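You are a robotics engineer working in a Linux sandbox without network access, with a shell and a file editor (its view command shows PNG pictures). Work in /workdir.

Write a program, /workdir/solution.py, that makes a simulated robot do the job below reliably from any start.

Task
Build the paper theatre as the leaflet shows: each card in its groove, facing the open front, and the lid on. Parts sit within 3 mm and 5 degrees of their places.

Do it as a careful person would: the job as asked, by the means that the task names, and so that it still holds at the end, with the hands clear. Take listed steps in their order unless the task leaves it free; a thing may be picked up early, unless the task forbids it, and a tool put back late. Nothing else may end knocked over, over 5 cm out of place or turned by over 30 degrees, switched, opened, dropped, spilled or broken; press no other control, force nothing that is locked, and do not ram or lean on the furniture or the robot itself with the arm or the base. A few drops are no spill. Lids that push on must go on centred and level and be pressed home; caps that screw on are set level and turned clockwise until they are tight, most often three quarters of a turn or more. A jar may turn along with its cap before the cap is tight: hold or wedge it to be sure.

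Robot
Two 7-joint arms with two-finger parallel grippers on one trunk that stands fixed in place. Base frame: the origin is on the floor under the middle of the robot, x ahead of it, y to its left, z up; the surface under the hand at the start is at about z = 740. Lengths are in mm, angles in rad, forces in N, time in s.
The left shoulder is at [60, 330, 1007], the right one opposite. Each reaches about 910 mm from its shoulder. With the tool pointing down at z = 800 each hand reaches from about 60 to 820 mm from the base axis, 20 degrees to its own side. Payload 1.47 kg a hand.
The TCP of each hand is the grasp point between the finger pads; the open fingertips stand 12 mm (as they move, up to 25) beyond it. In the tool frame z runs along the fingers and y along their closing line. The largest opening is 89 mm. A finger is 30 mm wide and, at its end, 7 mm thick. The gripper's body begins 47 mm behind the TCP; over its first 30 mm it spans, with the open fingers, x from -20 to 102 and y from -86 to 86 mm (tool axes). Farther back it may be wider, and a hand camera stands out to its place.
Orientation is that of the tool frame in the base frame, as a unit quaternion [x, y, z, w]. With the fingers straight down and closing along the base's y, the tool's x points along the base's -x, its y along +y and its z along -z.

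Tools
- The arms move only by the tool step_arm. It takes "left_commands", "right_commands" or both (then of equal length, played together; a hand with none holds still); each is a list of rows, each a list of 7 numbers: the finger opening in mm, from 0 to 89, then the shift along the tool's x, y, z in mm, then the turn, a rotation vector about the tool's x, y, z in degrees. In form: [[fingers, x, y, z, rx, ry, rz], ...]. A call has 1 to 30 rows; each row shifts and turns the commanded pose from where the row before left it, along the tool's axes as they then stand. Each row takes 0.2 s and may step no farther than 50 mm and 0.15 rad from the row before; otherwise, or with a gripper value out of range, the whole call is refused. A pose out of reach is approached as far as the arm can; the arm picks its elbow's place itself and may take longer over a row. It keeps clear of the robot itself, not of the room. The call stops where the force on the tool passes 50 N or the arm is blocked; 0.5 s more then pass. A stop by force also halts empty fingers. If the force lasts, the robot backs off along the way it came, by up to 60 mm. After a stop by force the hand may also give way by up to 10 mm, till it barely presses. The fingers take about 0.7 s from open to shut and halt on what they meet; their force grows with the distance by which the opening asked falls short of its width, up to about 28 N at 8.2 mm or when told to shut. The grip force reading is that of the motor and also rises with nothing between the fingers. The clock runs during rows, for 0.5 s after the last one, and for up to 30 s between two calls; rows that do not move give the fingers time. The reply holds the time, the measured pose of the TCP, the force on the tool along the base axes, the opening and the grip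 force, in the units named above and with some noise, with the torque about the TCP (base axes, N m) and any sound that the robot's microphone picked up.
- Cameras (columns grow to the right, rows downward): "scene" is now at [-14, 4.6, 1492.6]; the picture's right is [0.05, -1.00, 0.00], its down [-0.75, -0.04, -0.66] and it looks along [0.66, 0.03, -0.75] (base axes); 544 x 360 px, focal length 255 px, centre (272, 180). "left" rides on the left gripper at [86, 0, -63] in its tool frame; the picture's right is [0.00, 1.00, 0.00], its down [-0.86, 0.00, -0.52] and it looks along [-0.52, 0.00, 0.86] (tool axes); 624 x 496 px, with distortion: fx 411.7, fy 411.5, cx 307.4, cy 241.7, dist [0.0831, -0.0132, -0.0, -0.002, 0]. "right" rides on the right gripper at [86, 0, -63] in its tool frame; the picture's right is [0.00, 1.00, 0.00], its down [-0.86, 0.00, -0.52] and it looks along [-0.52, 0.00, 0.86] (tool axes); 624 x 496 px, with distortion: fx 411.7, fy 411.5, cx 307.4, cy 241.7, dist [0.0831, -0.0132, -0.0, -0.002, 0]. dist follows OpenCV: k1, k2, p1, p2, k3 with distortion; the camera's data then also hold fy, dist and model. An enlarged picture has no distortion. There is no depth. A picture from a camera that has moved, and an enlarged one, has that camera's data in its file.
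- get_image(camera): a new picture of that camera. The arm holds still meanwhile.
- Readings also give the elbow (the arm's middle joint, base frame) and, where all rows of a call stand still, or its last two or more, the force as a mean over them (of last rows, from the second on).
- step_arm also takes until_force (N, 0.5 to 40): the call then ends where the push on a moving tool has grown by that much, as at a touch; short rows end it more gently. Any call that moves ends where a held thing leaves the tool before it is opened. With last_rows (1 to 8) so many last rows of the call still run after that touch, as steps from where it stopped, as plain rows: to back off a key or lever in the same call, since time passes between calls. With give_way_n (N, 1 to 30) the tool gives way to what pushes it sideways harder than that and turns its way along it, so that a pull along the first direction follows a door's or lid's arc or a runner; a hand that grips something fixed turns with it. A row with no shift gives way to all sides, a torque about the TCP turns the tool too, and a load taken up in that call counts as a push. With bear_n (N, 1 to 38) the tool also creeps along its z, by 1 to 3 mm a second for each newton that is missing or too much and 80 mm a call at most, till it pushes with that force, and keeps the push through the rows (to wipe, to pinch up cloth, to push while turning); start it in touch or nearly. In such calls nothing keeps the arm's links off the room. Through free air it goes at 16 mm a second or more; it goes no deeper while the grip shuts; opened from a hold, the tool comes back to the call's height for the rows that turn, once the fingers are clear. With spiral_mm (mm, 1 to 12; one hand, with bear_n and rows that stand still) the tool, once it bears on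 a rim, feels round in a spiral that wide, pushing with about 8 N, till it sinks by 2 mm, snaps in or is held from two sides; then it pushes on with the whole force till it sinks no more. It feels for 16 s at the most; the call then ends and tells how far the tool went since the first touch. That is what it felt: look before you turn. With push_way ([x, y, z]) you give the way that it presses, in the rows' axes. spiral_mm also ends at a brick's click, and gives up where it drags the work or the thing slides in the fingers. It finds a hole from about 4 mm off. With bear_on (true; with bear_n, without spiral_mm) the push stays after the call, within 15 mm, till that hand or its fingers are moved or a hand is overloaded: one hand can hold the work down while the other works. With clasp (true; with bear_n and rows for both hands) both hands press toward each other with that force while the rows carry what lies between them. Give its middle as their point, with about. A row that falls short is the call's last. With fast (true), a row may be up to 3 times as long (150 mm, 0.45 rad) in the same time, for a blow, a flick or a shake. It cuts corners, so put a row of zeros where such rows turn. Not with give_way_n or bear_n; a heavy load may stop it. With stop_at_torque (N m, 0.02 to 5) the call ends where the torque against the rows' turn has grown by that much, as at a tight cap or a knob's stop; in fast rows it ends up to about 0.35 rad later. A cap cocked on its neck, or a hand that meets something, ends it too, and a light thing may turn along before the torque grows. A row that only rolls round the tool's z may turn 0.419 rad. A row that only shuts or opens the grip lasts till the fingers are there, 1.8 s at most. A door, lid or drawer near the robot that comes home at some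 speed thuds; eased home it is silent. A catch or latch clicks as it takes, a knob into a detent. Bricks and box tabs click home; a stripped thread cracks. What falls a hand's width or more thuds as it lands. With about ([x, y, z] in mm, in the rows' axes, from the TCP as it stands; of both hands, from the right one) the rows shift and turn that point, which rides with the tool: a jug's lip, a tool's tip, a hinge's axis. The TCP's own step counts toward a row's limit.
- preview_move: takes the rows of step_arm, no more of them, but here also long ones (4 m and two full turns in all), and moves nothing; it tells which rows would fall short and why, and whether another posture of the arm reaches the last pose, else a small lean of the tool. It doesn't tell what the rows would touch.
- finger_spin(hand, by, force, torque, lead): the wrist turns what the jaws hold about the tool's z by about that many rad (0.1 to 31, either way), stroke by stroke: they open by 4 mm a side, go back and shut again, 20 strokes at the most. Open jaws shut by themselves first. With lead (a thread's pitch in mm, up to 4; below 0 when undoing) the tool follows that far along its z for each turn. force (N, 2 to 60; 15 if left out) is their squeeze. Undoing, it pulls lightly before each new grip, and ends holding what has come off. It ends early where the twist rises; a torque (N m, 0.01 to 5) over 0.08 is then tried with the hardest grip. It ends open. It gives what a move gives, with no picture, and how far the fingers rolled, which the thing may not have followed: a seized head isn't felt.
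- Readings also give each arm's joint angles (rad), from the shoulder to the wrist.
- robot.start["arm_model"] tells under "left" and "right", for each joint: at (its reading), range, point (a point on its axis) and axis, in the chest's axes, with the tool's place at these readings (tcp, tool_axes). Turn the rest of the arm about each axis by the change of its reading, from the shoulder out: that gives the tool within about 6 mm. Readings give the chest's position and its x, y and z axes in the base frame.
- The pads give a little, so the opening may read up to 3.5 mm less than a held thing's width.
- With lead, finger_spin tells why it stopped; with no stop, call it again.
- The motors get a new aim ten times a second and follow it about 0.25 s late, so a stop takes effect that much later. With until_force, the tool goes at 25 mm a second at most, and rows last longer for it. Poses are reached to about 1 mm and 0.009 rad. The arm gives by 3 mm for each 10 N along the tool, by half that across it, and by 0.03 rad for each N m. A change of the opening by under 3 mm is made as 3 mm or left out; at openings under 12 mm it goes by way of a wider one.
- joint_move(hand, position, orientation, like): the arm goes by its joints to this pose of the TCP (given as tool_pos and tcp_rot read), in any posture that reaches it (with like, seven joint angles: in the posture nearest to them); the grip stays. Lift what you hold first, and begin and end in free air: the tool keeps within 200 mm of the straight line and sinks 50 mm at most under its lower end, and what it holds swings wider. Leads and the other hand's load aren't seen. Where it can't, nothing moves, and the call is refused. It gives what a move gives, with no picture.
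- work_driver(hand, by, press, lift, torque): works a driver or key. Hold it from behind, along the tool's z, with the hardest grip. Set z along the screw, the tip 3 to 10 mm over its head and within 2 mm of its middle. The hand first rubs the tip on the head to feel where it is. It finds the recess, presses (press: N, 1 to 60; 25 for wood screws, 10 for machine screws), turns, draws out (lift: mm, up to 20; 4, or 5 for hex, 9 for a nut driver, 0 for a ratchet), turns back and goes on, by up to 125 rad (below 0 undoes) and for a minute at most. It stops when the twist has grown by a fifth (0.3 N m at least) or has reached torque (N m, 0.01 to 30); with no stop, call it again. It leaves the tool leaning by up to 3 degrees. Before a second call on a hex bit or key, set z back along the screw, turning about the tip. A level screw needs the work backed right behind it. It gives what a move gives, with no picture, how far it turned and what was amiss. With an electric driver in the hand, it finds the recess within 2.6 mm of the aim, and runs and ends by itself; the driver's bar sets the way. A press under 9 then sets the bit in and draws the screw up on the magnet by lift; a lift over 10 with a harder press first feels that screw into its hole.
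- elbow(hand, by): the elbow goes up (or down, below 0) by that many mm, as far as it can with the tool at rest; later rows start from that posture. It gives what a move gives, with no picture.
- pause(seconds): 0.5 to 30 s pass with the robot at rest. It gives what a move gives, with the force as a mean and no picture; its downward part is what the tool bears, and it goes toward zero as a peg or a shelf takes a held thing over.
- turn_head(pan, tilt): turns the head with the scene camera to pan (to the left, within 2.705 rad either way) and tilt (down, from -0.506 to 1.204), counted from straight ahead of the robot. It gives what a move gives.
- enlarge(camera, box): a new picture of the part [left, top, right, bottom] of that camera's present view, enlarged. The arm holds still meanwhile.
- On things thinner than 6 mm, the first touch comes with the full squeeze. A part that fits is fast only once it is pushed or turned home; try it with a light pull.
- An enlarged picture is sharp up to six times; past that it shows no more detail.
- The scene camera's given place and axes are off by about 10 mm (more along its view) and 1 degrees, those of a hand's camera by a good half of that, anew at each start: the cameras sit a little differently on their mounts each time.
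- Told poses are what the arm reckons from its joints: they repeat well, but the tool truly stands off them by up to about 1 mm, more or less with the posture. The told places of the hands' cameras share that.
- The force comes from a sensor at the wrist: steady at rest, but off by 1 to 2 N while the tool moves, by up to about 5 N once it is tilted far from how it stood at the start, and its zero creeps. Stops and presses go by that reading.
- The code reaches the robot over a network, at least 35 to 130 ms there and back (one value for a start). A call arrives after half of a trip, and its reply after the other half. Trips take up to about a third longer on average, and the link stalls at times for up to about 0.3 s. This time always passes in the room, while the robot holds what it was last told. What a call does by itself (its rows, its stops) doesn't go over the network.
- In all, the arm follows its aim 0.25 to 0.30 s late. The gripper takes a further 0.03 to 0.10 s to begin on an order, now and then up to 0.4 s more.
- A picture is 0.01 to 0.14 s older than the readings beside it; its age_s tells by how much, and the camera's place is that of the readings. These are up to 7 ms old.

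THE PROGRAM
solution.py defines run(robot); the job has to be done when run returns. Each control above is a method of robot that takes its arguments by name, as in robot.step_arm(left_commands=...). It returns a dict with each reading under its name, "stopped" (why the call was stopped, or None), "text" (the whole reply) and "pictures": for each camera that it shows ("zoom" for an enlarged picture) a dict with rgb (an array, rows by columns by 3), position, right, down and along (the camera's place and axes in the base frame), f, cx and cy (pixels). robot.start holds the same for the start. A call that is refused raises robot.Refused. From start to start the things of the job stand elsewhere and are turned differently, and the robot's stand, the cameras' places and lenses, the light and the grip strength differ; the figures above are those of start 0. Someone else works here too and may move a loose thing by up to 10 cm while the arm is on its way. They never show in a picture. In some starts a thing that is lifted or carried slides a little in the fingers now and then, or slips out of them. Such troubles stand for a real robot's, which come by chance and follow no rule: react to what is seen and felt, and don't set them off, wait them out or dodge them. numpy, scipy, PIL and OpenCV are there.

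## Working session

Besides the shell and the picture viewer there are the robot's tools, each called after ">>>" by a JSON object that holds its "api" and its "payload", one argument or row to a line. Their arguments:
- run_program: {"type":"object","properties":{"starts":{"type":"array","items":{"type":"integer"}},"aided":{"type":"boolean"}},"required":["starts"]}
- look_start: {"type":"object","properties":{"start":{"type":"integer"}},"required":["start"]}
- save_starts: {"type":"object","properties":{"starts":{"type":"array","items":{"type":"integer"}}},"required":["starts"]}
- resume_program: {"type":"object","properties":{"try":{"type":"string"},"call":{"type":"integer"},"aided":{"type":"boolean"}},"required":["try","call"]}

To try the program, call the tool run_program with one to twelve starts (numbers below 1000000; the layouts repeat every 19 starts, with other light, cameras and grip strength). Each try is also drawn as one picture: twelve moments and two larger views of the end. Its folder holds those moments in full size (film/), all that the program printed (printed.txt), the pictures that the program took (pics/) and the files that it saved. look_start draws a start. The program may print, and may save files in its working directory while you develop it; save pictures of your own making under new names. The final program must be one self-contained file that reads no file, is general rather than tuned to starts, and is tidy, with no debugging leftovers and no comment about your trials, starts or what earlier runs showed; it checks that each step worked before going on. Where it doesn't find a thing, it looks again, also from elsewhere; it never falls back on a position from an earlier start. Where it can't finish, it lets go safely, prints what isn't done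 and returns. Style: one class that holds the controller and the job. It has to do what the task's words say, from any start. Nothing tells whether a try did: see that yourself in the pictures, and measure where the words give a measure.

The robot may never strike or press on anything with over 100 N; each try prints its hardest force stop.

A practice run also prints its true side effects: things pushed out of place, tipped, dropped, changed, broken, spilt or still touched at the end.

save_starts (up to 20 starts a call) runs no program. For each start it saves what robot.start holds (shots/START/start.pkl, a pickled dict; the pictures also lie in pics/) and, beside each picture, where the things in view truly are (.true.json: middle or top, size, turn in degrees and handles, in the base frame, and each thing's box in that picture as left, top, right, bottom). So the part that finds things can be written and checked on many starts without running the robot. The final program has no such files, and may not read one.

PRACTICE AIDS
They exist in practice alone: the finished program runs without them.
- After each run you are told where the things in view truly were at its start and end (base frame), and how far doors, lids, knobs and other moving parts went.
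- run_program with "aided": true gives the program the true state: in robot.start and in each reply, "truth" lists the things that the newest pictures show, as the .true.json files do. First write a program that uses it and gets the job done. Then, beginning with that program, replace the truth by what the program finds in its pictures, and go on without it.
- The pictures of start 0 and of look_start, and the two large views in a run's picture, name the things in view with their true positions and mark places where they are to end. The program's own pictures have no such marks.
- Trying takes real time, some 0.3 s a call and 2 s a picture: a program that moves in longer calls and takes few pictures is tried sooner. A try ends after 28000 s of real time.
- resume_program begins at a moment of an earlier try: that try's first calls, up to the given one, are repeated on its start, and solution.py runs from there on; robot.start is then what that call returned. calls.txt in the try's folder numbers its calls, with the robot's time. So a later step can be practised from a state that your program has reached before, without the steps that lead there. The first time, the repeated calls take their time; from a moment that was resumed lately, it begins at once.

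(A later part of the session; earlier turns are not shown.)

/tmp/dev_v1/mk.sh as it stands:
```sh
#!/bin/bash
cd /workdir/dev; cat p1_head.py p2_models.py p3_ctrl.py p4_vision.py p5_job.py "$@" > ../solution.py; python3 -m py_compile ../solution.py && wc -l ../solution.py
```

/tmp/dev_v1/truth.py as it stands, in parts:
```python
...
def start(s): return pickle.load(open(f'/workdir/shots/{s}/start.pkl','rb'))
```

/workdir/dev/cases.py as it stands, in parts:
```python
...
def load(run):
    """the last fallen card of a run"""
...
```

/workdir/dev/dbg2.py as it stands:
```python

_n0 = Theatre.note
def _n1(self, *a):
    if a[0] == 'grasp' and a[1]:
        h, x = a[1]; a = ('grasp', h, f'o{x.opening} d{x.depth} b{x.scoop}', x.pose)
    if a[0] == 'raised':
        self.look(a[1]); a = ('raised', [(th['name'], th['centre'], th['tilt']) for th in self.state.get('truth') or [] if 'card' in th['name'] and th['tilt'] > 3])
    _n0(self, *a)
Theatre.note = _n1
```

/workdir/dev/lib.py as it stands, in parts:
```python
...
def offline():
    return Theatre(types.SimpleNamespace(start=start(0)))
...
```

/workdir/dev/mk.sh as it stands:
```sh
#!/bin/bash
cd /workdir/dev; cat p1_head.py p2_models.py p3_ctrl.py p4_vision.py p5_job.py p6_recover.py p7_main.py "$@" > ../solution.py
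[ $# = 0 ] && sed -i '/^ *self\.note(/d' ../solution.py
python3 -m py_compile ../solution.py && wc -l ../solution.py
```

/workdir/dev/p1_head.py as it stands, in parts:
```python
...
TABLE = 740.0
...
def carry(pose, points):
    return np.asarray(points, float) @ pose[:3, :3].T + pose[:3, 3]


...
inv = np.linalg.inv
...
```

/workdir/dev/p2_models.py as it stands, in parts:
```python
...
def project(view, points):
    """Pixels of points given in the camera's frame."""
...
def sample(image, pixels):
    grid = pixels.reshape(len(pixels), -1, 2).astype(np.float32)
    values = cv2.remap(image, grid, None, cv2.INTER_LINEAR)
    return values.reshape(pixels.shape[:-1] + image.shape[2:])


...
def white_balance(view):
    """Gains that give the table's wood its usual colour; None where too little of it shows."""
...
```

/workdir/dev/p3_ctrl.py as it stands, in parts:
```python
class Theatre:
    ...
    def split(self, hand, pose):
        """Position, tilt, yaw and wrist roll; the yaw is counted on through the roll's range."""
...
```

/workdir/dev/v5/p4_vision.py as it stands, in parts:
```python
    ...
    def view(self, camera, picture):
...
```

>>> {"api": "save_starts", "payload": {
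  "starts": [480,481,482,483,484,485,486,487,488,489,490,491,492,493,494,495,496,497,498,499]
}}

```text
shots/480: start.pkl, pics/000_scene.true.json, pics/000_right.true.json, pics/000_left.true.json
shots/481: start.pkl, pics/000_scene.true.json, pics/000_right.true.json, pics/000_left.true.json
shots/482: start.pkl, pics/000_scene.true.json, pics/000_right.true.json, pics/000_left.true.json
shots/483: start.pkl, pics/000_scene.true.json, pics/000_right.true.json, pics/000_left.true.json
shots/484: start.pkl, pics/000_scene.true.json, pics/000_right.true.json, pics/000_left.true.json
shots/485: start.pkl, pics/000_scene.true.json, pics/000_right.true.json, pics/000_left.true.json
shots/486: start.pkl, pics/000_scene.true.json, pics/000_right.true.json, pics/000_left.true.json
shots/487: start.pkl, pics/000_scene.true.json, pics/000_right.true.json, pics/000_left.true.json
shots/488: start.pkl, pics/000_scene.true.json, pics/000_right.true.json, pics/000_left.true.json
shots/489: start.pkl, pics/000_scene.true.json, pics/000_right.true.json, pics/000_left.true.json
shots/490: start.pkl, pics/000_scene.true.json, pics/000_right.true.json, pics/000_left.true.json
shots/491: start.pkl, pics/000_scene.true.json, pics/000_right.true.json, pics/000_left.true.json
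shots/492: start.pkl, pics/000_scene.true.json, pics/000_right.true.json, pics/000_left.true.json
shots/493: start.pkl, pics/000_scene.true.json, pics/000_right.true.json, pics/000_left.true.json
shots/494: start.pkl, pics/000_scene.true.json, pics/000_right.true.json, pics/000_left.true.json
shots/495: start.pkl, pics/000_scene.true.json, pics/000_right.true.json, pics/000_left.true.json
shots/496: start.pkl, pics/000_scene.true.json, pics/000_right.true.json, pics/000_left.true.json
shots/497: start.pkl, pics/000_scene.true.json, pics/000_right.true.json, pics/000_left.true.json
shots/498: start.pkl, pics/000_scene.true.json, pics/000_right.true.json, pics/000_left.true.json
shots/499: start.pkl, pics/000_scene.true.json, pics/000_right.true.json, pics/000_left.true.json
```

>>> {"api": "save_starts", "payload": {
  "starts": [500,501,502,503,504,505,506,507,508,509,510,511,512,513,514,515,516,517,518,519]
}}

```text
shots/500: start.pkl, pics/000_scene.true.json, pics/000_right.true.json, pics/000_left.true.json
shots/501: start.pkl, pics/000_scene.true.json, pics/000_right.true.json, pics/000_left.true.json
shots/502: start.pkl, pics/000_scene.true.json, pics/000_right.true.json, pics/000_left.true.json
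shots/503: start.pkl, pics/000_scene.true.json, pics/000_right.true.json, pics/000_left.true.json
shots/504: start.pkl, pics/000_scene.true.json, pics/000_right.true.json, pics/000_left.true.json
shots/505: start.pkl, pics/000_scene.true.json, pics/000_right.true.json, pics/000_left.true.json
shots/506: start.pkl, pics/000_scene.true.json, pics/000_right.true.json, pics/000_left.true.json
shots/507: start.pkl, pics/000_scene.true.json, pics/000_right.true.json, pics/000_left.true.json
shots/508: start.pkl, pics/000_scene.true.json, pics/000_right.true.json, pics/000_left.true.json
shots/509: start.pkl, pics/000_scene.true.json, pics/000_right.true.json, pics/000_left.true.json
shots/510: start.pkl, pics/000_scene.true.json, pics/000_right.true.json, pics/000_left.true.json
shots/511: start.pkl, pics/000_scene.true.json, pics/000_right.true.json, pics/000_left.true.json
shots/512: start.pkl, pics/000_scene.true.json, pics/000_right.true.json, pics/000_left.true.json
shots/513: start.pkl, pics/000_scene.true.json, pics/000_right.true.json, pics/000_left.true.json
shots/514: start.pkl, pics/000_scene.true.json, pics/000_right.true.json, pics/000_left.true.json
shots/515: start.pkl, pics/000_scene.true.json, pics/000_right.true.json, pics/000_left.true.json
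shots/516: start.pkl, pics/000_scene.true.json, pics/000_right.true.json, pics/000_left.true.json
shots/517: start.pkl, pics/000_scene.true.json, pics/000_right.true.json, pics/000_left.true.json
shots/518: start.pkl, pics/000_scene.true.json, pics/000_right.true.json, pics/000_left.true.json
shots/519: start.pkl, pics/000_scene.true.json, pics/000_right.true.json, pics/000_left.true.json
```

>>> {"api": "save_starts", "payload": {
  "starts": [520,521,522,523,524,525,526,527,528,529,530,531,532,533,534,535,536,537,538,539]
}}

```text
shots/520: start.pkl, pics/000_scene.true.json, pics/000_right.true.json, pics/000_left.true.json
shots/521: start.pkl, pics/000_scene.true.json, pics/000_right.true.json, pics/000_left.true.json
shots/522: start.pkl, pics/000_scene.true.json, pics/000_right.true.json, pics/000_left.true.json
shots/523: start.pkl, pics/000_scene.true.json, pics/000_right.true.json, pics/000_left.true.json
shots/524: start.pkl, pics/000_scene.true.json, pics/000_right.true.json, pics/000_left.true.json
shots/525: start.pkl, pics/000_scene.true.json, pics/000_right.true.json, pics/000_left.true.json
shots/526: start.pkl, pics/000_scene.true.json, pics/000_right.true.json, pics/000_left.true.json
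shots/527: start.pkl, pics/000_scene.true.json, pics/000_right.true.json, pics/000_left.true.json
shots/528: start.pkl, pics/000_scene.true.json, pics/000_right.true.json, pics/000_left.true.json
shots/529: start.pkl, pics/000_scene.true.json, pics/000_right.true.json, pics/000_left.true.json
shots/530: start.pkl, pics/000_scene.true.json, pics/000_right.true.json, pics/000_left.true.json
shots/531: start.pkl, pics/000_scene.true.json, pics/000_right.true.json, pics/000_left.true.json
shots/532: start.pkl, pics/000_scene.true.json, pics/000_right.true.json, pics/000_left.true.json
shots/533: start.pkl, pics/000_scene.true.json, pics/000_right.true.json, pics/000_left.true.json
shots/534: start.pkl, pics/000_scene.true.json, pics/000_right.true.json, pics/000_left.true.json
shots/535: start.pkl, pics/000_scene.true.json, pics/000_right.true.json, pics/000_left.true.json
shots/536: start.pkl, pics/000_scene.true.json, pics/000_right.true.json, pics/000_left.true.json
shots/537: start.pkl, pics/000_scene.true.json, pics/000_right.true.json, pics/000_left.true.json
shots/538: start.pkl, pics/000_scene.true.json, pics/000_right.true.json, pics/000_left.true.json
shots/539: start.pkl, pics/000_scene.true.json, pics/000_right.true.json, pics/000_left.true.json
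```

>>> {"api": "save_starts", "payload": {
  "starts": [540,541,542,543,544,545,546,547,548,549,550,551,552,553,554,555,556,557,558,559]
}}

```text
shots/540: start.pkl, pics/000_scene.true.json, pics/000_right.true.json, pics/000_left.true.json
shots/541: start.pkl, pics/000_scene.true.json, pics/000_right.true.json, pics/000_left.true.json
shots/542: start.pkl, pics/000_scene.true.json, pics/000_right.true.json, pics/000_left.true.json
shots/543: start.pkl, pics/000_scene.true.json, pics/000_right.true.json, pics/000_left.true.json
shots/544: start.pkl, pics/000_scene.true.json, pics/000_right.true.json, pics/000_left.true.json
shots/545: start.pkl, pics/000_scene.true.json, pics/000_right.true.json, pics/000_left.true.json
shots/546: start.pkl, pics/000_scene.true.json, pics/000_right.true.json, pics/000_left.true.json
shots/547: start.pkl, pics/000_scene.true.json, pics/000_right.true.json, pics/000_left.true.json
shots/548: start.pkl, pics/000_scene.true.json, pics/000_right.true.json, pics/000_left.true.json
shots/549: start.pkl, pics/000_scene.true.json, pics/000_right.true.json, pics/000_left.true.json
shots/550: start.pkl, pics/000_scene.true.json, pics/000_right.true.json, pics/000_left.true.json
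shots/551: start.pkl, pics/000_scene.true.json, pics/000_right.true.json, pics/000_left.true.json
shots/552: start.pkl, pics/000_scene.true.json, pics/000_right.true.json, pics/000_left.true.json
shots/553: start.pkl, pics/000_scene.true.json, pics/000_right.true.json, pics/000_left.true.json
shots/554: start.pkl, pics/000_scene.true.json, pics/000_right.true.json, pics/000_left.true.json
shots/555: start.pkl, pics/000_scene.true.json, pics/000_right.true.json, pics/000_left.true.json
shots/556: start.pkl, pics/000_scene.true.json, pics/000_right.true.json, pics/000_left.true.json
shots/557: start.pkl, pics/000_scene.true.json, pics/000_right.true.json, pics/000_left.true.json
shots/558: start.pkl, pics/000_scene.true.json, pics/000_right.true.json, pics/000_left.true.json
shots/559: start.pkl, pics/000_scene.true.json, pics/000_right.true.json, pics/000_left.true.json
```

```bash
cd /workdir/dev; cat > t33.py <<'E'
from lib import *
t=offline(); R={c:[] for c in ('scene','left','right')}; S=list(range(400,560))
for s in S:
    st=pickle.load(open(f'/workdir/shots/{s}/start.pkl','rb'))
    for c in R:
        p=st['pictures'][c]; t.gains[c]=np.ones(3,np.float32); v=t.view(c,p); g=white_balance(v)
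        g=np.full(3,np.nan) if g is None else -np.log(g)
        im=p['rgb'].astype(np.float32); gr=im.mean(2)
        lap=cv2.filter2D(im[...,0]-im[...,1],-1,np.array([[1,-2,1],[-2,4,-2],[1,-2,1]],np.float32))
        lap2=cv2.filter2D(gr,-1,np.array([[1,-2,1],[-2,4,-2],[1,-2,1]],np.float32))
        g1=np.hypot(cv2.Sobel(gr,-1,1,0),cv2.Sobel(gr,-1,0,1)); b=cv2.GaussianBlur(gr,(0,0),1.5); g2=np.hypot(cv2.Sobel(b,-1,1,0),cv2.Sobel(b,-1,0,1))
        k=g2>np.percentile(g2,98)
        table = np.mgrid[300:800:10, -450:650:10, TABLE:TABLE + 1].reshape(3, -1).T
        tb=sample(v["image"], project(v, carry(inv(v["told"]), table)))[:,1]
        R[c].append([g[0]-g[2],g[0]+g[2],np.median(tb[tb>60]),np.mean(np.abs(lap))/6,np.median(np.abs(lap2))/6,g1[k].mean()/g2[k].mean(),p['f'],(im.max(2)>252).mean()])
N=['warm','tint','bright','cnoise','noise','sharp','f','clip']
for c in R:
    A=np.array(R[c]); print(c)
    for i,n in enumerate(N):
        o=np.argsort(np.nan_to_num(A[:,i],nan=np.nanmedian(A[:,i]))); print(f'  {n:7s} med {np.nanmedian(A[:,i]):.2f} low',[(S[j],round(float(A[j,i]),2)) for j in o[:2]],'high',[(S[j],round(float(A[j,i]),2)) for j in o[-2:]])
E
python3 t33.py
```

```text
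scene
  warm    med 0.01 low [(428, -0.17), (539, -0.17)] high [(457, 0.15), (543, 0.15)]
  tint    med -0.01 low [(519, -0.12), (523, -0.07)] high [(460, 0.05), (516, 0.06)]
  bright  med 123.34 low [(473, 85.47), (553, 93.76)] high [(417, 157.28), (545, 178.35)]
  cnoise  med 0.41 low [(531, 0.35), (495, 0.35)] high [(432, 0.65), (517, 0.68)]
  noise   med 0.50 low [(409, 0.28), (437, 0.28)] high [(525, 0.94), (517, 0.94)]
  sharp   med 1.81 low [(441, 1.63), (549, 1.64)] high [(445, 2.02), (539, 2.1)]
  f       med 236.85 low [(444, 203.1), (474, 203.2)] high [(434, 281.7), (488, 282.2)]
  clip    med 0.02 low [(404, 0.0), (462, 0.0)] high [(546, 0.07), (545, 0.21)]
left
  warm    med 0.00 low [(539, -0.17), (453, -0.14)] high [(456, 0.11), (403, 0.11)]
  tint    med -0.00 low [(476, -0.05), (475, -0.05)] high [(402, 0.06), (544, 0.08)]
  bright  med 138.95 low [(423, 107.92), (439, 109.21)] high [(495, 165.87), (508, 204.48)]
  cnoise  med 0.42 low [(533, 0.35), (505, 0.35)] high [(480, 0.66), (508, 0.66)]
  noise   med 0.39 low [(510, 0.22), (423, 0.22)] high [(480, 0.83), (403, 0.83)]
  sharp   med 1.70 low [(425, 1.34), (532, 1.35)] high [(552, 1.94), (514, 2.02)]
  f       med 411.70 low [(400, 411.7), (401, 411.7)] high [(558, 411.7), (559, 411.7)]
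  clip    med 0.00 low [(403, 0.0), (405, 0.0)] high [(446, 0.06), (508, 0.31)]
right
  warm    med 0.00 low [(539, -0.15), (525, -0.13)] high [(419, 0.12), (522, 0.13)]
  tint    med -0.01 low [(471, -0.09), (452, -0.08)] high [(423, 0.05), (507, 0.06)]
  bright  med 142.80 low [(437, 108.68), (452, 113.42)] high [(464, 171.35), (420, 173.8)]
  cnoise  med 0.43 low [(526, 0.35), (417, 0.35)] high [(410, 0.65), (454, 0.66)]
  noise   med 0.39 low [(422, 0.22), (437, 0.22)] high [(475, 0.78), (454, 0.78)]
  sharp   med 1.70 low [(487, 1.26), (412, 1.29)] high [(490, 2.21), (421, 2.21)]
  f       med 411.70 low [(400, 411.7), (401, 411.7)] high [(558, 411.7), (559, 411.7)]
  clip    med 0.00 low [(400, 0.0), (402, 0.0)] high [(540, 0.04), (428, 0.04)]
```

```bash
cd /workdir/dev; ./mk.sh debug.py dbg2.py; cat > mg.py <<'E'
# margins of a batch
import sys,glob,re
for d in sorted(glob.glob(f'/workdir/runs/{sys.argv[1]}_*')):
    L=open(d+'/log.txt').read().splitlines(); m={}
    def put(k,v,tag=''): m[k]=min(m.get(k,(9,'')),(v,tag))
    for l in L:
        w=l.replace('[',' ').replace(']',' ').split()
        if len(w)<4: continue
        if w[2]=='sight': put('sightcase',float(w[4])); put('sightpart',float(w[5]),w[3])
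        if w[2]=='seated': put('seat',min(float(w[4]),float(w[5])),w[3])
        if w[2]=='locate' and 'scene' not in w[3] and w[4]=='standing': put('stand',float(w[7]),w[5])
        if w[2]=='locate' and 'scene' not in w[3] and w[4] in('case','lid'): put('h'+w[4],float(w[6]))
    print(d[-3:],' '.join(f'{k}:{v[0]:.2f}{v[1][:3]}' for k,v in m.items()),'|',sum('blocked' in l for l in L),open(d+'/calls.txt').read().split('\n')[-2].split()[0],open(d+'/printed.txt').read().replace('\n',' ')[:150])
E
python3 mg.py 051
```

```text
1705 ../solution.py
156 hcase:0.91 stand:0.91arc sightcase:0.86 sightpart:0.79pin seat:0.84sky hlid:0.54 | 0 199 The theatre is built. 
176 hcase:0.94 stand:0.89arc sightcase:0.87 sightpart:0.85cot seat:0.78cot hlid:0.86 | 0 199 The theatre is built. 
177 hcase:0.96 stand:0.91arc sightcase:0.85 sightpart:0.78fen seat:0.81cot hlid:0.00 | 0 220 Trying again, as the lid slipped out of the fingers. The theatre is built. 
178 hcase:0.93 stand:0.96arc sightcase:0.90 sightpart:0.85fen seat:0.79sky hlid:0.84 | 0 201 The theatre is built. 
179 hcase:0.96 stand:0.96arc sightcase:0.88 sightpart:0.89orc seat:0.84sky hlid:0.77 | 0 198 The theatre is built. 
180 hcase:0.92 stand:0.93pin sightcase:0.85 sightpart:0.91pin seat:0.78pin hlid:0.78 | 0 199 The theatre is built. 
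181 hcase:0.93 stand:0.91arc seat:0.00sky sightcase:0.88 sightpart:0.91orc hlid:0.75 | 0 282 Trying again, as the sky slipped out of the fingers. The theatre is built. 
182 hcase:0.92 stand:0.93arc sightcase:0.87 sightpart:0.73pin seat:0.75cot hlid:0.80 | 0 235 The theatre is built. 
183 hcase:0.93 stand:0.93pin sightcase:0.93 sightpart:0.88fen seat:0.87arc hlid:0.77 | 0 198 The theatre is built. 
184 hcase:0.93 stand:0.91sky sightcase:0.87 sightpart:0.88arc seat:0.84cot hlid:0.84 | 0 199 The theatre is built. 
185 hcase:0.92 stand:0.93pin sightcase:0.86 sightpart:0.88sky seat:0.81cot hlid:0.83 | 0 198 The theatre is built. 
186 hcase:0.89 stand:0.91arc sightcase:0.88 sightpart:0.80fen seat:0.84cot hlid:0.79 | 0 236 The theatre is built. 
```

>>> {"api": "run_program", "payload": {
  "starts": [545,508,473,539,543,519,517,444,487,425,488,471]
}}

```text
start 545: the program ran to its end; ended at 523 s after 247 calls; force stops 0; side effects: none; picture: runs/063_start545/film.png
truly, at the start (base frame, mm): theatre case middle [707.0, 52.0, 791.0], turned 20.0 degrees; sky card middle [753.0, -347.0, 791.0], turned -97.0 degrees; mountain card middle [618.0, 260.0, 791.0], turned -91.0 degrees; pine card middle [700.0, 399.0, 791.0], turned -91.0 degrees; cottage card middle [658.0, -340.0, 791.0], turned -97.0 degrees; orchard card middle [545.0, 401.0, 791.0], turned -91.0 degrees; fence card middle [720.0, -207.0, 791.0], turned -97.0 degrees; arch card middle [776.0, 257.0, 791.0], turned -91.0 degrees; theatre lid middle [577.0, -199.0, 763.0], turned -97.0 degrees; paper theatre parts board middle [660.0, 329.0, 749.0], turned -91.0 degrees
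truly, at the end (base frame, mm): theatre case middle [450.0, 28.0, 791.0], turned -89.0 degrees; sky card middle [491.0, 29.0, 797.0], turned -89.0 degrees; mountain card middle [477.0, 28.0, 797.0], turned -89.0 degrees; pine card middle [462.0, 28.0, 797.0], turned -89.0 degrees; cottage card middle [446.0, 28.0, 797.0], turned -89.0 degrees; orchard card middle [432.0, 28.0, 797.0], turned -90.0 degrees; fence card middle [416.0, 27.0, 797.0], turned -89.0 degrees; arch card middle [402.0, 28.0, 797.0], turned -89.0 degrees; theatre lid middle [450.0, 28.0, 852.0], turned -89.0 degrees; paper theatre parts board middle [660.0, 329.0, 749.0], turned -91.0 degrees; paper theatre parts board middle [649.0, -264.0, 749.0], turned -97.0 degrees
Trying again, as the sky slipped out of the fingers.
The theatre is built.

start 508: the program ran to its end; ended at 442 s after 216 calls; force stops 0; side effects: none; picture: runs/063_start508/film.png
truly, at the start (base frame, mm): theatre case middle [706.0, 27.0, 791.0], turned -24.0 degrees; sky card middle [789.0, -358.0, 791.0], turned -84.0 degrees; mountain card middle [673.0, 213.0, 791.0], turned -91.0 degrees; pine card middle [755.0, 352.0, 791.0], turned -91.0 degrees; cottage card middle [695.0, -372.0, 791.0], turned -84.0 degrees; orchard card middle [600.0, 354.0, 791.0], turned -91.0 degrees; fence card middle [726.0, -228.0, 791.0], turned -84.0 degrees; arch card middle [831.0, 212.0, 791.0], turned -91.0 degrees; theatre lid middle [594.0, -263.0, 763.0], turned -176.0 degrees; paper theatre parts board middle [715.0, 283.0, 749.0], turned -91.0 degrees; paper theatre parts board middle [669.0, -300.0, 749.0], turned -84.0 degrees
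truly, at the end (base frame, mm): theatre case middle [449.0, 30.0, 791.0], turned -90.0 degrees; sky card middle [491.0, 29.0, 797.0], turned -90.0 degrees; mountain card middle [476.0, 30.0, 797.0], turned -90.0 degrees; pine card middle [461.0, 30.0, 797.0], turned -90.0 degrees; cottage card middle [445.0, 29.0, 797.0], turned -90.0 degrees; orchard card middle [431.0, 29.0, 797.0], turned -90.0 degrees; fence card middle [416.0, 30.0, 797.0], turned -90.0 degrees; arch card middle [401.0, 29.0, 797.0], turned -90.0 degrees; theatre lid middle [449.0, 30.0, 852.0], turned -90.0 degrees; paper theatre parts board middle [668.0, -299.0, 749.0], turned -84.0 degrees; paper theatre parts board middle [710.0, 282.0, 749.0], turned -90.0 degrees
Trying again, as the lid was missed.
The theatre is built.

start 473: the program ran to its end; ended at 408 s after 199 calls; force stops 0; side effects: none; picture: runs/063_start473/film.png
truly, at the start (base frame, mm): theatre case middle [626.0, 99.0, 791.0], turned 125.0 degrees; sky card middle [708.0, -260.0, 791.0], turned -92.0 degrees; mountain card middle [564.0, 303.0, 791.0], turned -88.0 degrees; pine card middle [640.0, 445.0, 791.0], turned -88.0 degrees; cottage card middle [613.0, -263.0, 791.0], turned -92.0 degrees; orchard card middle [485.0, 441.0, 791.0], turned -88.0 degrees; fence card middle [662.0, -124.0, 791.0], turned -92.0 degrees; arch card middle [722.0, 307.0, 791.0], turned -88.0 degrees; theatre lid middle [518.0, -130.0, 763.0], turned -92.0 degrees; paper theatre parts board middle [603.0, 374.0, 749.0], turned -88.0 degrees; paper theatre parts board middle [597.0, -187.0, 749.0], turned -92.0 degrees
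truly, at the end (base frame, mm): theatre case middle [450.0, 61.0, 791.0], turned -90.0 degrees; sky card middle [492.0, 61.0, 797.0], turned -90.0 degrees; mountain card middle [477.0, 61.0, 797.0], turned -90.0 degrees; pine card middle [462.0, 61.0, 797.0], turned -90.0 degrees; cottage card middle [447.0, 60.0, 797.0], turned -90.0 degrees; orchard card middle [432.0, 61.0, 797.0], turned -90.0 degrees; fence card middle [417.0, 61.0, 797.0], turned -90.0 degrees; arch card middle [402.0, 61.0, 797.0], turned -90.0 degrees; theatre lid middle [451.0, 61.0, 852.0], turned -90.0 degrees; paper theatre parts board middle [605.0, 374.0, 749.0], turned -88.0 degrees; paper theatre parts board middle [597.0, -187.0, 749.0], turned -92.0 degrees
The theatre is built.

start 539: the program ran to its end; ended at 407 s after 199 calls; force stops 0; side effects: none; picture: runs/063_start539/film.png
truly, at the start (base frame, mm): theatre case middle [649.0, 111.0, 791.0], turned -41.0 degrees; sky card middle [712.0, -306.0, 791.0], turned -101.0 degrees; mountain card middle [615.0, 307.0, 791.0], turned -91.0 degrees; pine card middle [698.0, 445.0, 791.0], turned -91.0 degrees; cottage card middle [618.0, -292.0, 791.0], turned -101.0 degrees; orchard card middle [543.0, 448.0, 791.0], turned -91.0 degrees; fence card middle [690.0, -164.0, 791.0], turned -101.0 degrees; arch card middle [773.0, 304.0, 791.0], turned -91.0 degrees; theatre lid middle [547.0, -146.0, 763.0], turned -101.0 degrees; paper theatre parts board middle [658.0, 376.0, 749.0], turned -91.0 degrees
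truly, at the end (base frame, mm): theatre case middle [440.0, 29.0, 791.0], turned -90.0 degrees; sky card middle [482.0, 30.0, 797.0], turned -90.0 degrees; mountain card middle [466.0, 29.0, 797.0], turned -90.0 degrees; pine card middle [452.0, 29.0, 797.0], turned -90.0 degrees; cottage card middle [436.0, 30.0, 797.0], turned -89.0 degrees; orchard card middle [422.0, 29.0, 797.0], turned -89.0 degrees; fence card middle [406.0, 29.0, 797.0], turned -90.0 degrees; arch card middle [392.0, 29.0, 797.0], turned -89.0 degrees; theatre lid middle [440.0, 29.0, 852.0], turned -90.0 degrees; paper theatre parts board middle [658.0, 376.0, 749.0], turned -91.0 degrees; paper theatre parts board middle [614.0, -215.0, 749.0], turned -101.0 degrees
The theatre is built.

start 543: the program ran to its end; ended at 409 s after 198 calls; force stops 0; side effects: none; picture: runs/063_start543/film.png
truly, at the start (base frame, mm): theatre case middle [579.0, 79.0, 791.0], turned -93.0 degrees; sky card middle [722.0, -256.0, 791.0], turned -90.0 degrees; mountain card middle [561.0, 280.0, 791.0], turned -85.0 degrees; pine card middle [628.0, 426.0, 791.0], turned -85.0 degrees; cottage card middle [627.0, -260.0, 791.0], turned -90.0 degrees; orchard card middle [474.0, 413.0, 791.0], turned -85.0 degrees; fence card middle [672.0, -121.0, 791.0], turned -90.0 degrees; arch card middle [718.0, 294.0, 791.0], turned -85.0 degrees; theatre lid middle [529.0, -130.0, 763.0], turned -90.0 degrees; paper theatre parts board middle [596.0, 353.0, 749.0], turned -85.0 degrees
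truly, at the end (base frame, mm): theatre case middle [430.0, 47.0, 791.0], turned -89.0 degrees; sky card middle [471.0, 48.0, 797.0], turned -89.0 degrees; mountain card middle [457.0, 48.0, 797.0], turned -90.0 degrees; pine card middle [442.0, 48.0, 797.0], turned -89.0 degrees; cottage card middle [427.0, 48.0, 797.0], turned -90.0 degrees; orchard card middle [412.0, 47.0, 797.0], turned -89.0 degrees; fence card middle [397.0, 47.0, 797.0], turned -90.0 degrees; arch card middle [382.0, 47.0, 797.0], turned -89.0 degrees; theatre lid middle [430.0, 48.0, 852.0], turned -89.0 degrees; paper theatre parts board middle [596.0, 353.0, 749.0], turned -85.0 degrees; paper theatre parts board middle [608.0, -185.0, 749.0], turned -90.0 degrees
The theatre is built.

start 519: the program ran to its end; ended at 402 s after 199 calls; force stops 0; side effects: none; picture: runs/063_start519/film.png
truly, at the start (base frame, mm): theatre case middle [608.0, 122.0, 791.0], turned 88.0 degrees; sky card middle [705.0, -291.0, 791.0], turned -90.0 degrees; mountain card middle [563.0, 312.0, 791.0], turned -90.0 degrees; pine card middle [642.0, 453.0, 791.0], turned -90.0 degrees; cottage card middle [610.0, -296.0, 791.0], turned -90.0 degrees; orchard card middle [487.0, 452.0, 791.0], turned -90.0 degrees; fence card middle [656.0, -156.0, 791.0], turned -90.0 degrees; arch card middle [721.0, 313.0, 791.0], turned -90.0 degrees; theatre lid middle [512.0, -166.0, 763.0], turned -90.0 degrees; paper theatre parts board middle [604.0, 382.0, 749.0], turned -90.0 degrees
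truly, at the end (base frame, mm): theatre case middle [448.0, 29.0, 791.0], turned -89.0 degrees; sky card middle [490.0, 30.0, 797.0], turned -89.0 degrees; mountain card middle [475.0, 30.0, 797.0], turned -89.0 degrees; pine card middle [460.0, 29.0, 797.0], turned -89.0 degrees; cottage card middle [445.0, 30.0, 797.0], turned -90.0 degrees; orchard card middle [430.0, 29.0, 797.0], turned -90.0 degrees; fence card middle [415.0, 30.0, 797.0], turned -90.0 degrees; arch card middle [400.0, 30.0, 797.0], turned -90.0 degrees; theatre lid middle [449.0, 30.0, 852.0], turned -89.0 degrees; paper theatre parts board middle [604.0, 382.0, 749.0], turned -90.0 degrees; paper theatre parts board middle [592.0, -221.0, 749.0], turned -90.0 degrees
The theatre is built.

start 517: the program ran to its end; ended at 416 s after 199 calls; force stops 0; side effects: none; picture: runs/063_start517/film.png
truly, at the start (base frame, mm): theatre case middle [640.0, 72.0, 791.0], turned 116.0 degrees; sky card middle [693.0, -284.0, 791.0], turned -97.0 degrees; mountain card middle [571.0, 312.0, 791.0], turned -92.0 degrees; pine card middle [657.0, 449.0, 791.0], turned -92.0 degrees; cottage card middle [598.0, -277.0, 791.0], turned -97.0 degrees; orchard card middle [502.0, 456.0, 791.0], turned -92.0 degrees; fence card middle [660.0, -144.0, 791.0], turned -97.0 degrees; arch card middle [729.0, 306.0, 791.0], turned -92.0 degrees; theatre lid middle [516.0, -136.0, 763.0], turned -97.0 degrees; paper theatre parts board middle [616.0, 381.0, 749.0], turned -92.0 degrees
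truly, at the end (base frame, mm): theatre case middle [449.0, 50.0, 791.0], turned -90.0 degrees; sky card middle [490.0, 49.0, 797.0], turned -90.0 degrees; mountain card middle [475.0, 50.0, 797.0], turned -90.0 degrees; pine card middle [460.0, 49.0, 797.0], turned -90.0 degrees; cottage card middle [446.0, 50.0, 797.0], turned -90.0 degrees; orchard card middle [431.0, 50.0, 797.0], turned -90.0 degrees; fence card middle [415.0, 51.0, 797.0], turned -90.0 degrees; arch card middle [401.0, 51.0, 797.0], turned -91.0 degrees; theatre lid middle [449.0, 50.0, 852.0], turned -90.0 degrees; paper theatre parts board middle [616.0, 381.0, 749.0], turned -92.0 degrees; paper theatre parts board middle [588.0, -200.0, 749.0], turned -97.0 degrees
The theatre is built.

start 444: the program ran to its end; ended at 499 s after 249 calls; force stops 0; side effects: none; picture: runs/063_start444/film.png
truly, at the start (base frame, mm): theatre case middle [649.0, 111.0, 791.0], turned -41.0 degrees; sky card middle [712.0, -306.0, 791.0], turned -101.0 degrees; mountain card middle [615.0, 307.0, 791.0], turned -91.0 degrees; pine card middle [698.0, 445.0, 791.0], turned -91.0 degrees; cottage card middle [618.0, -292.0, 791.0], turned -101.0 degrees; orchard card middle [543.0, 448.0, 791.0], turned -91.0 degrees; fence card middle [690.0, -164.0, 791.0], turned -101.0 degrees; arch card middle [773.0, 304.0, 791.0], turned -91.0 degrees; theatre lid middle [547.0, -146.0, 763.0], turned -101.0 degrees; paper theatre parts board middle [614.0, -215.0, 749.0], turned -101.0 degrees
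truly, at the end (base frame, mm): theatre case middle [464.0, -83.0, 804.0], turned -37.0 degrees; sky card middle [487.0, -49.0, 809.0], turned -37.0 degrees; mountain card middle [478.0, -61.0, 809.0], turned -37.0 degrees; pine card middle [469.0, -72.0, 809.0], turned -37.0 degrees; cottage card middle [461.0, -85.0, 809.0], turned -37.0 degrees; orchard card middle [452.0, -97.0, 809.0], turned -37.0 degrees; fence card middle [443.0, -109.0, 809.0], turned -37.0 degrees; arch card middle [587.0, 514.0, 752.0], turned -86.0 degrees; theatre lid middle [552.0, -161.0, 763.0], turned -102.0 degrees; paper theatre parts board middle [658.0, 376.0, 749.0], turned -91.0 degrees; paper theatre parts board middle [614.0, -215.0, 749.0], turned -101.0 degrees
Trying again, as the left arm fell short of its aim.
Trying again, as the left arm fell short of its aim.
Trying again, as the left arm fell short of its aim.
Trying again, as the left arm fell short of its aim.
Trying again, as the left arm fell short of its aim.
Trying again, as the left arm fell short of its aim.
Given up, as the arch card could not be seated. Not in place: arch, lid.

start 487: the program ran to its end; ended at 411 s after 198 calls; force stops 0; side effects: none; picture: runs/063_start487/film.png
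truly, at the start (base frame, mm): theatre case middle [606.0, 139.0, 791.0], turned -87.0 degrees; sky card middle [708.0, -189.0, 791.0], turned -89.0 degrees; mountain card middle [571.0, 417.0, 791.0], turned -93.0 degrees; pine card middle [658.0, 553.0, 791.0], turned -93.0 degrees; cottage card middle [613.0, -196.0, 791.0], turned -89.0 degrees; orchard card middle [503.0, 560.0, 791.0], turned -93.0 degrees; fence card middle [655.0, -55.0, 791.0], turned -89.0 degrees; arch card middle [729.0, 409.0, 791.0], turned -93.0 degrees; theatre lid middle [509.0, -51.0, 763.0], turned -104.0 degrees
truly, at the end (base frame, mm): theatre case middle [441.0, 119.0, 791.0], turned -90.0 degrees; sky card middle [483.0, 120.0, 797.0], turned -90.0 degrees; mountain card middle [468.0, 120.0, 797.0], turned -90.0 degrees; pine card middle [452.0, 120.0, 797.0], turned -90.0 degrees; cottage card middle [438.0, 119.0, 797.0], turned -90.0 degrees; orchard card middle [423.0, 119.0, 797.0], turned -90.0 degrees; fence card middle [407.0, 120.0, 797.0], turned -90.0 degrees; arch card middle [393.0, 119.0, 797.0], turned -90.0 degrees; theatre lid middle [441.0, 120.0, 852.0], turned -90.0 degrees; paper theatre parts board middle [616.0, 485.0, 749.0], turned -93.0 degrees
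The theatre is built.

start 425: the program ran to its end; ended at 418 s after 209 calls; force stops 0; side effects: none; picture: runs/063_start425/film.png
truly, at the start (base frame, mm): theatre case middle [649.0, 111.0, 791.0], turned -41.0 degrees; sky card middle [712.0, -306.0, 791.0], turned -101.0 degrees; mountain card middle [615.0, 307.0, 791.0], turned -91.0 degrees; pine card middle [698.0, 445.0, 791.0], turned -91.0 degrees; cottage card middle [618.0, -292.0, 791.0], turned -101.0 degrees; orchard card middle [543.0, 448.0, 791.0], turned -91.0 degrees; fence card middle [690.0, -164.0, 791.0], turned -101.0 degrees; arch card middle [773.0, 304.0, 791.0], turned -91.0 degrees; theatre lid middle [547.0, -146.0, 763.0], turned -101.0 degrees; paper theatre parts board middle [614.0, -215.0, 749.0], turned -101.0 degrees; paper theatre parts board middle [658.0, 376.0, 749.0], turned -91.0 degrees
truly, at the end (base frame, mm): theatre case middle [448.0, 30.0, 791.0], turned -89.0 degrees; sky card middle [489.0, 31.0, 797.0], turned -89.0 degrees; mountain card middle [475.0, 31.0, 797.0], turned -89.0 degrees; pine card middle [460.0, 29.0, 797.0], turned -89.0 degrees; cottage card middle [445.0, 29.0, 797.0], turned -89.0 degrees; orchard card middle [430.0, 30.0, 797.0], turned -89.0 degrees; fence card middle [415.0, 29.0, 797.0], turned -89.0 degrees; arch card middle [400.0, 28.0, 797.0], turned -89.0 degrees; theatre lid middle [449.0, 30.0, 852.0], turned -89.0 degrees; paper theatre parts board middle [658.0, 376.0, 749.0], turned -91.0 degrees; paper theatre parts board middle [615.0, -215.0, 749.0], turned -101.0 degrees
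The theatre is built.

start 488: the program ran to its end; ended at 409 s after 200 calls; force stops 0; side effects: none; picture: runs/063_start488/film.png
truly, at the start (base frame, mm): theatre case middle [707.0, 52.0, 791.0], turned 20.0 degrees; sky card middle [753.0, -347.0, 791.0], turned -97.0 degrees; mountain card middle [618.0, 260.0, 791.0], turned -91.0 degrees; pine card middle [700.0, 399.0, 791.0], turned -91.0 degrees; cottage card middle [658.0, -340.0, 791.0], turned -97.0 degrees; orchard card middle [545.0, 401.0, 791.0], turned -91.0 degrees; fence card middle [720.0, -207.0, 791.0], turned -97.0 degrees; arch card middle [776.0, 257.0, 791.0], turned -91.0 degrees; theatre lid middle [577.0, -199.0, 763.0], turned -97.0 degrees; paper theatre parts board middle [660.0, 329.0, 749.0], turned -91.0 degrees; paper theatre parts board middle [649.0, -264.0, 749.0], turned -97.0 degrees
truly, at the end (base frame, mm): theatre case middle [449.0, -10.0, 791.0], turned -91.0 degrees; sky card middle [491.0, -11.0, 797.0], turned -91.0 degrees; mountain card middle [476.0, -11.0, 797.0], turned -91.0 degrees; pine card middle [461.0, -10.0, 797.0], turned -91.0 degrees; cottage card middle [446.0, -9.0, 797.0], turned -91.0 degrees; orchard card middle [431.0, -10.0, 797.0], turned -91.0 degrees; fence card middle [416.0, -10.0, 797.0], turned -91.0 degrees; arch card middle [401.0, -10.0, 797.0], turned -91.0 degrees; theatre lid middle [449.0, -10.0, 852.0], turned -91.0 degrees; paper theatre parts board middle [660.0, 329.0, 749.0], turned -91.0 degrees; paper theatre parts board middle [648.0, -264.0, 749.0], turned -97.0 degrees
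The theatre is built.

start 471: the program ran to its end; ended at 400 s after 197 calls; force stops 0; side effects: none; picture: runs/063_start471/film.png
truly, at the start (base frame, mm): theatre case middle [666.0, 2.0, 791.0], turned 69.0 degrees; sky card middle [735.0, -326.0, 791.0], turned -78.0 degrees; mountain card middle [614.0, 227.0, 791.0], turned -85.0 degrees; pine card middle [681.0, 373.0, 791.0], turned -85.0 degrees; cottage card middle [643.0, -352.0, 791.0], turned -78.0 degrees; orchard card middle [527.0, 360.0, 791.0], turned -85.0 degrees; fence card middle [657.0, -205.0, 791.0], turned -78.0 degrees; arch card middle [771.0, 240.0, 791.0], turned -85.0 degrees; theatre lid middle [519.0, -246.0, 763.0], turned -78.0 degrees; paper theatre parts board middle [609.0, -282.0, 749.0], turned -78.0 degrees
truly, at the end (base frame, mm): theatre case middle [450.0, 30.0, 791.0], turned -90.0 degrees; sky card middle [492.0, 29.0, 797.0], turned -90.0 degrees; mountain card middle [476.0, 30.0, 797.0], turned -90.0 degrees; pine card middle [461.0, 30.0, 797.0], turned -90.0 degrees; cottage card middle [447.0, 30.0, 797.0], turned -90.0 degrees; orchard card middle [432.0, 30.0, 797.0], turned -90.0 degrees; fence card middle [417.0, 30.0, 797.0], turned -90.0 degrees; arch card middle [402.0, 30.0, 797.0], turned -90.0 degrees; theatre lid middle [450.0, 29.0, 852.0], turned -90.0 degrees; paper theatre parts board middle [609.0, -282.0, 749.0], turned -78.0 degrees; paper theatre parts board middle [649.0, 300.0, 749.0], turned -85.0 degrees
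The theatre is built.
```

```bash
cd /workdir/dev; python3 mg.py 063; d=../runs/063_start444; n=$(grep -n RAISED $d/log.txt | head -1 | cut -d: -f1); grep -n "seated\|RAISED\|STOP\|SOUND" $d/log.txt | sed -n 12,60p | cut -c1-230; grep -n "fell short\|RAISED" $d/log.txt | head -3; sed -n 160,200p $d/calls.txt | awk '{printf "%s:%s:%s ",$1,$2,substr($4,1,5)}'
```

```text
425 hcase:0.90 stand:0.93arc sightcase:0.87 sightpart:0.86arc seat:0.83sky hlid:0.81 | 1 209 The theatre is built. 
444 hcase:0.93 stand:0.93arc sightcase:0.86 sightpart:0.90arc seat:0.75fen | 1 249 Trying again, as the left arm fell short of its aim. Trying again, as the left arm fell short of its aim. Trying again, as the left arm fell short of 
471 hcase:0.87 stand:0.93arc sightcase:0.85 sightpart:0.87fen seat:0.81cot hlid:0.74 | 0 197 The theatre is built. 
473 hcase:0.87 stand:0.89arc sightcase:0.90 sightpart:0.83mou seat:0.78sky hlid:0.77 | 0 199 The theatre is built. 
487 hcase:0.95 stand:0.93arc sightcase:0.88 sightpart:0.88pin seat:0.75fen hlid:0.79 | 0 198 The theatre is built. 
488 hcase:0.96 stand:0.96arc sightcase:0.90 sightpart:0.89mou seat:0.85fen hlid:0.71 | 0 200 The theatre is built. 
508 hcase:0.96 stand:0.96arc sightcase:0.87 sightpart:0.86mou seat:0.77cot hlid:0.10 | 0 216 Trying again, as the lid was missed. The theatre is built. 
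517 hcase:0.92 stand:0.93fen sightcase:0.88 sightpart:0.88pin seat:0.70fen hlid:0.79 | 0 199 The theatre is built. 
519 hcase:0.94 stand:0.93arc sightcase:0.88 sightpart:0.90arc seat:0.62cot hlid:0.84 | 0 199 The theatre is built. 
539 hcase:0.89 stand:0.89arc sightcase:0.87 sightpart:0.89fen seat:0.87mou hlid:0.82 | 0 199 The theatre is built. 
543 hcase:0.96 stand:0.93cot sightcase:0.88 sightpart:0.82fen seat:0.75cot hlid:0.81 | 0 198 The theatre is built. 
545 hcase:0.93 stand:0.93cot seat:0.03sky sightcase:0.87 sightpart:0.70fen hlid:0.86 | 0 247 Trying again, as the sky slipped out of the fingers. The theatre is built. 
118:320.2 #161 card_is_seated fence -> True
130:   STOP #176 step_arm: stopped in row 12 (left hand): the force on the tool changed by as much as  F [-0.4, 0.5, -1.7] [0.3, 0.0, 0.0] T [-0.08, -0.04, 0.04] [0.0, 0.03, 0.0] gap 1.7 20.1
170:   STOP #245 step_arm: stopped in row 4 (left hand): the force on the tool changed by as much as w F [-0.7, -0.2, 0.4] [0.1, -0.1, 0.2] T [-0.03, -0.08, 0.0] [0.0, -0.01, 0.01] gap 1.7 20.1
160:320.2:step_ 161:320.2:enlar 162:324.8:step_ 163:324.8:get_i 164:326.4:step_ 165:328.7:step_ 166:330.5:step_ 167:332.8:step_ 168:337.0:step_ 169:337.0:enlar 170:337.1:get_i 171:339.1:step_ 172:339.1:enlar 173:339.2:get_i 174:342.1:step_ 175:344.7:step_ 176:347.7:step_ 177:348.8:pause 178:352.5:step_ 179:353.7:step_ 180:353.7:enlar 181:353.8:get_i 182:354.1:enlar 183:357.4:step_ 184:357.5:enlar 185:357.5:get_i 186:357.9:enlar 187:361.4:step_ 188:361.4:enlar 189:361.5:get_i 190:361.7:enlar 191:364.3:step_ 192:364.4:enlar 193:364.5:get_i 194:364.7:enlar 195:367.0:step_ 196:367.1:enlar 197:367.1:get_i 198:367.4:enlar 199:369.8:step_ 200:369.9:enlar 
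```

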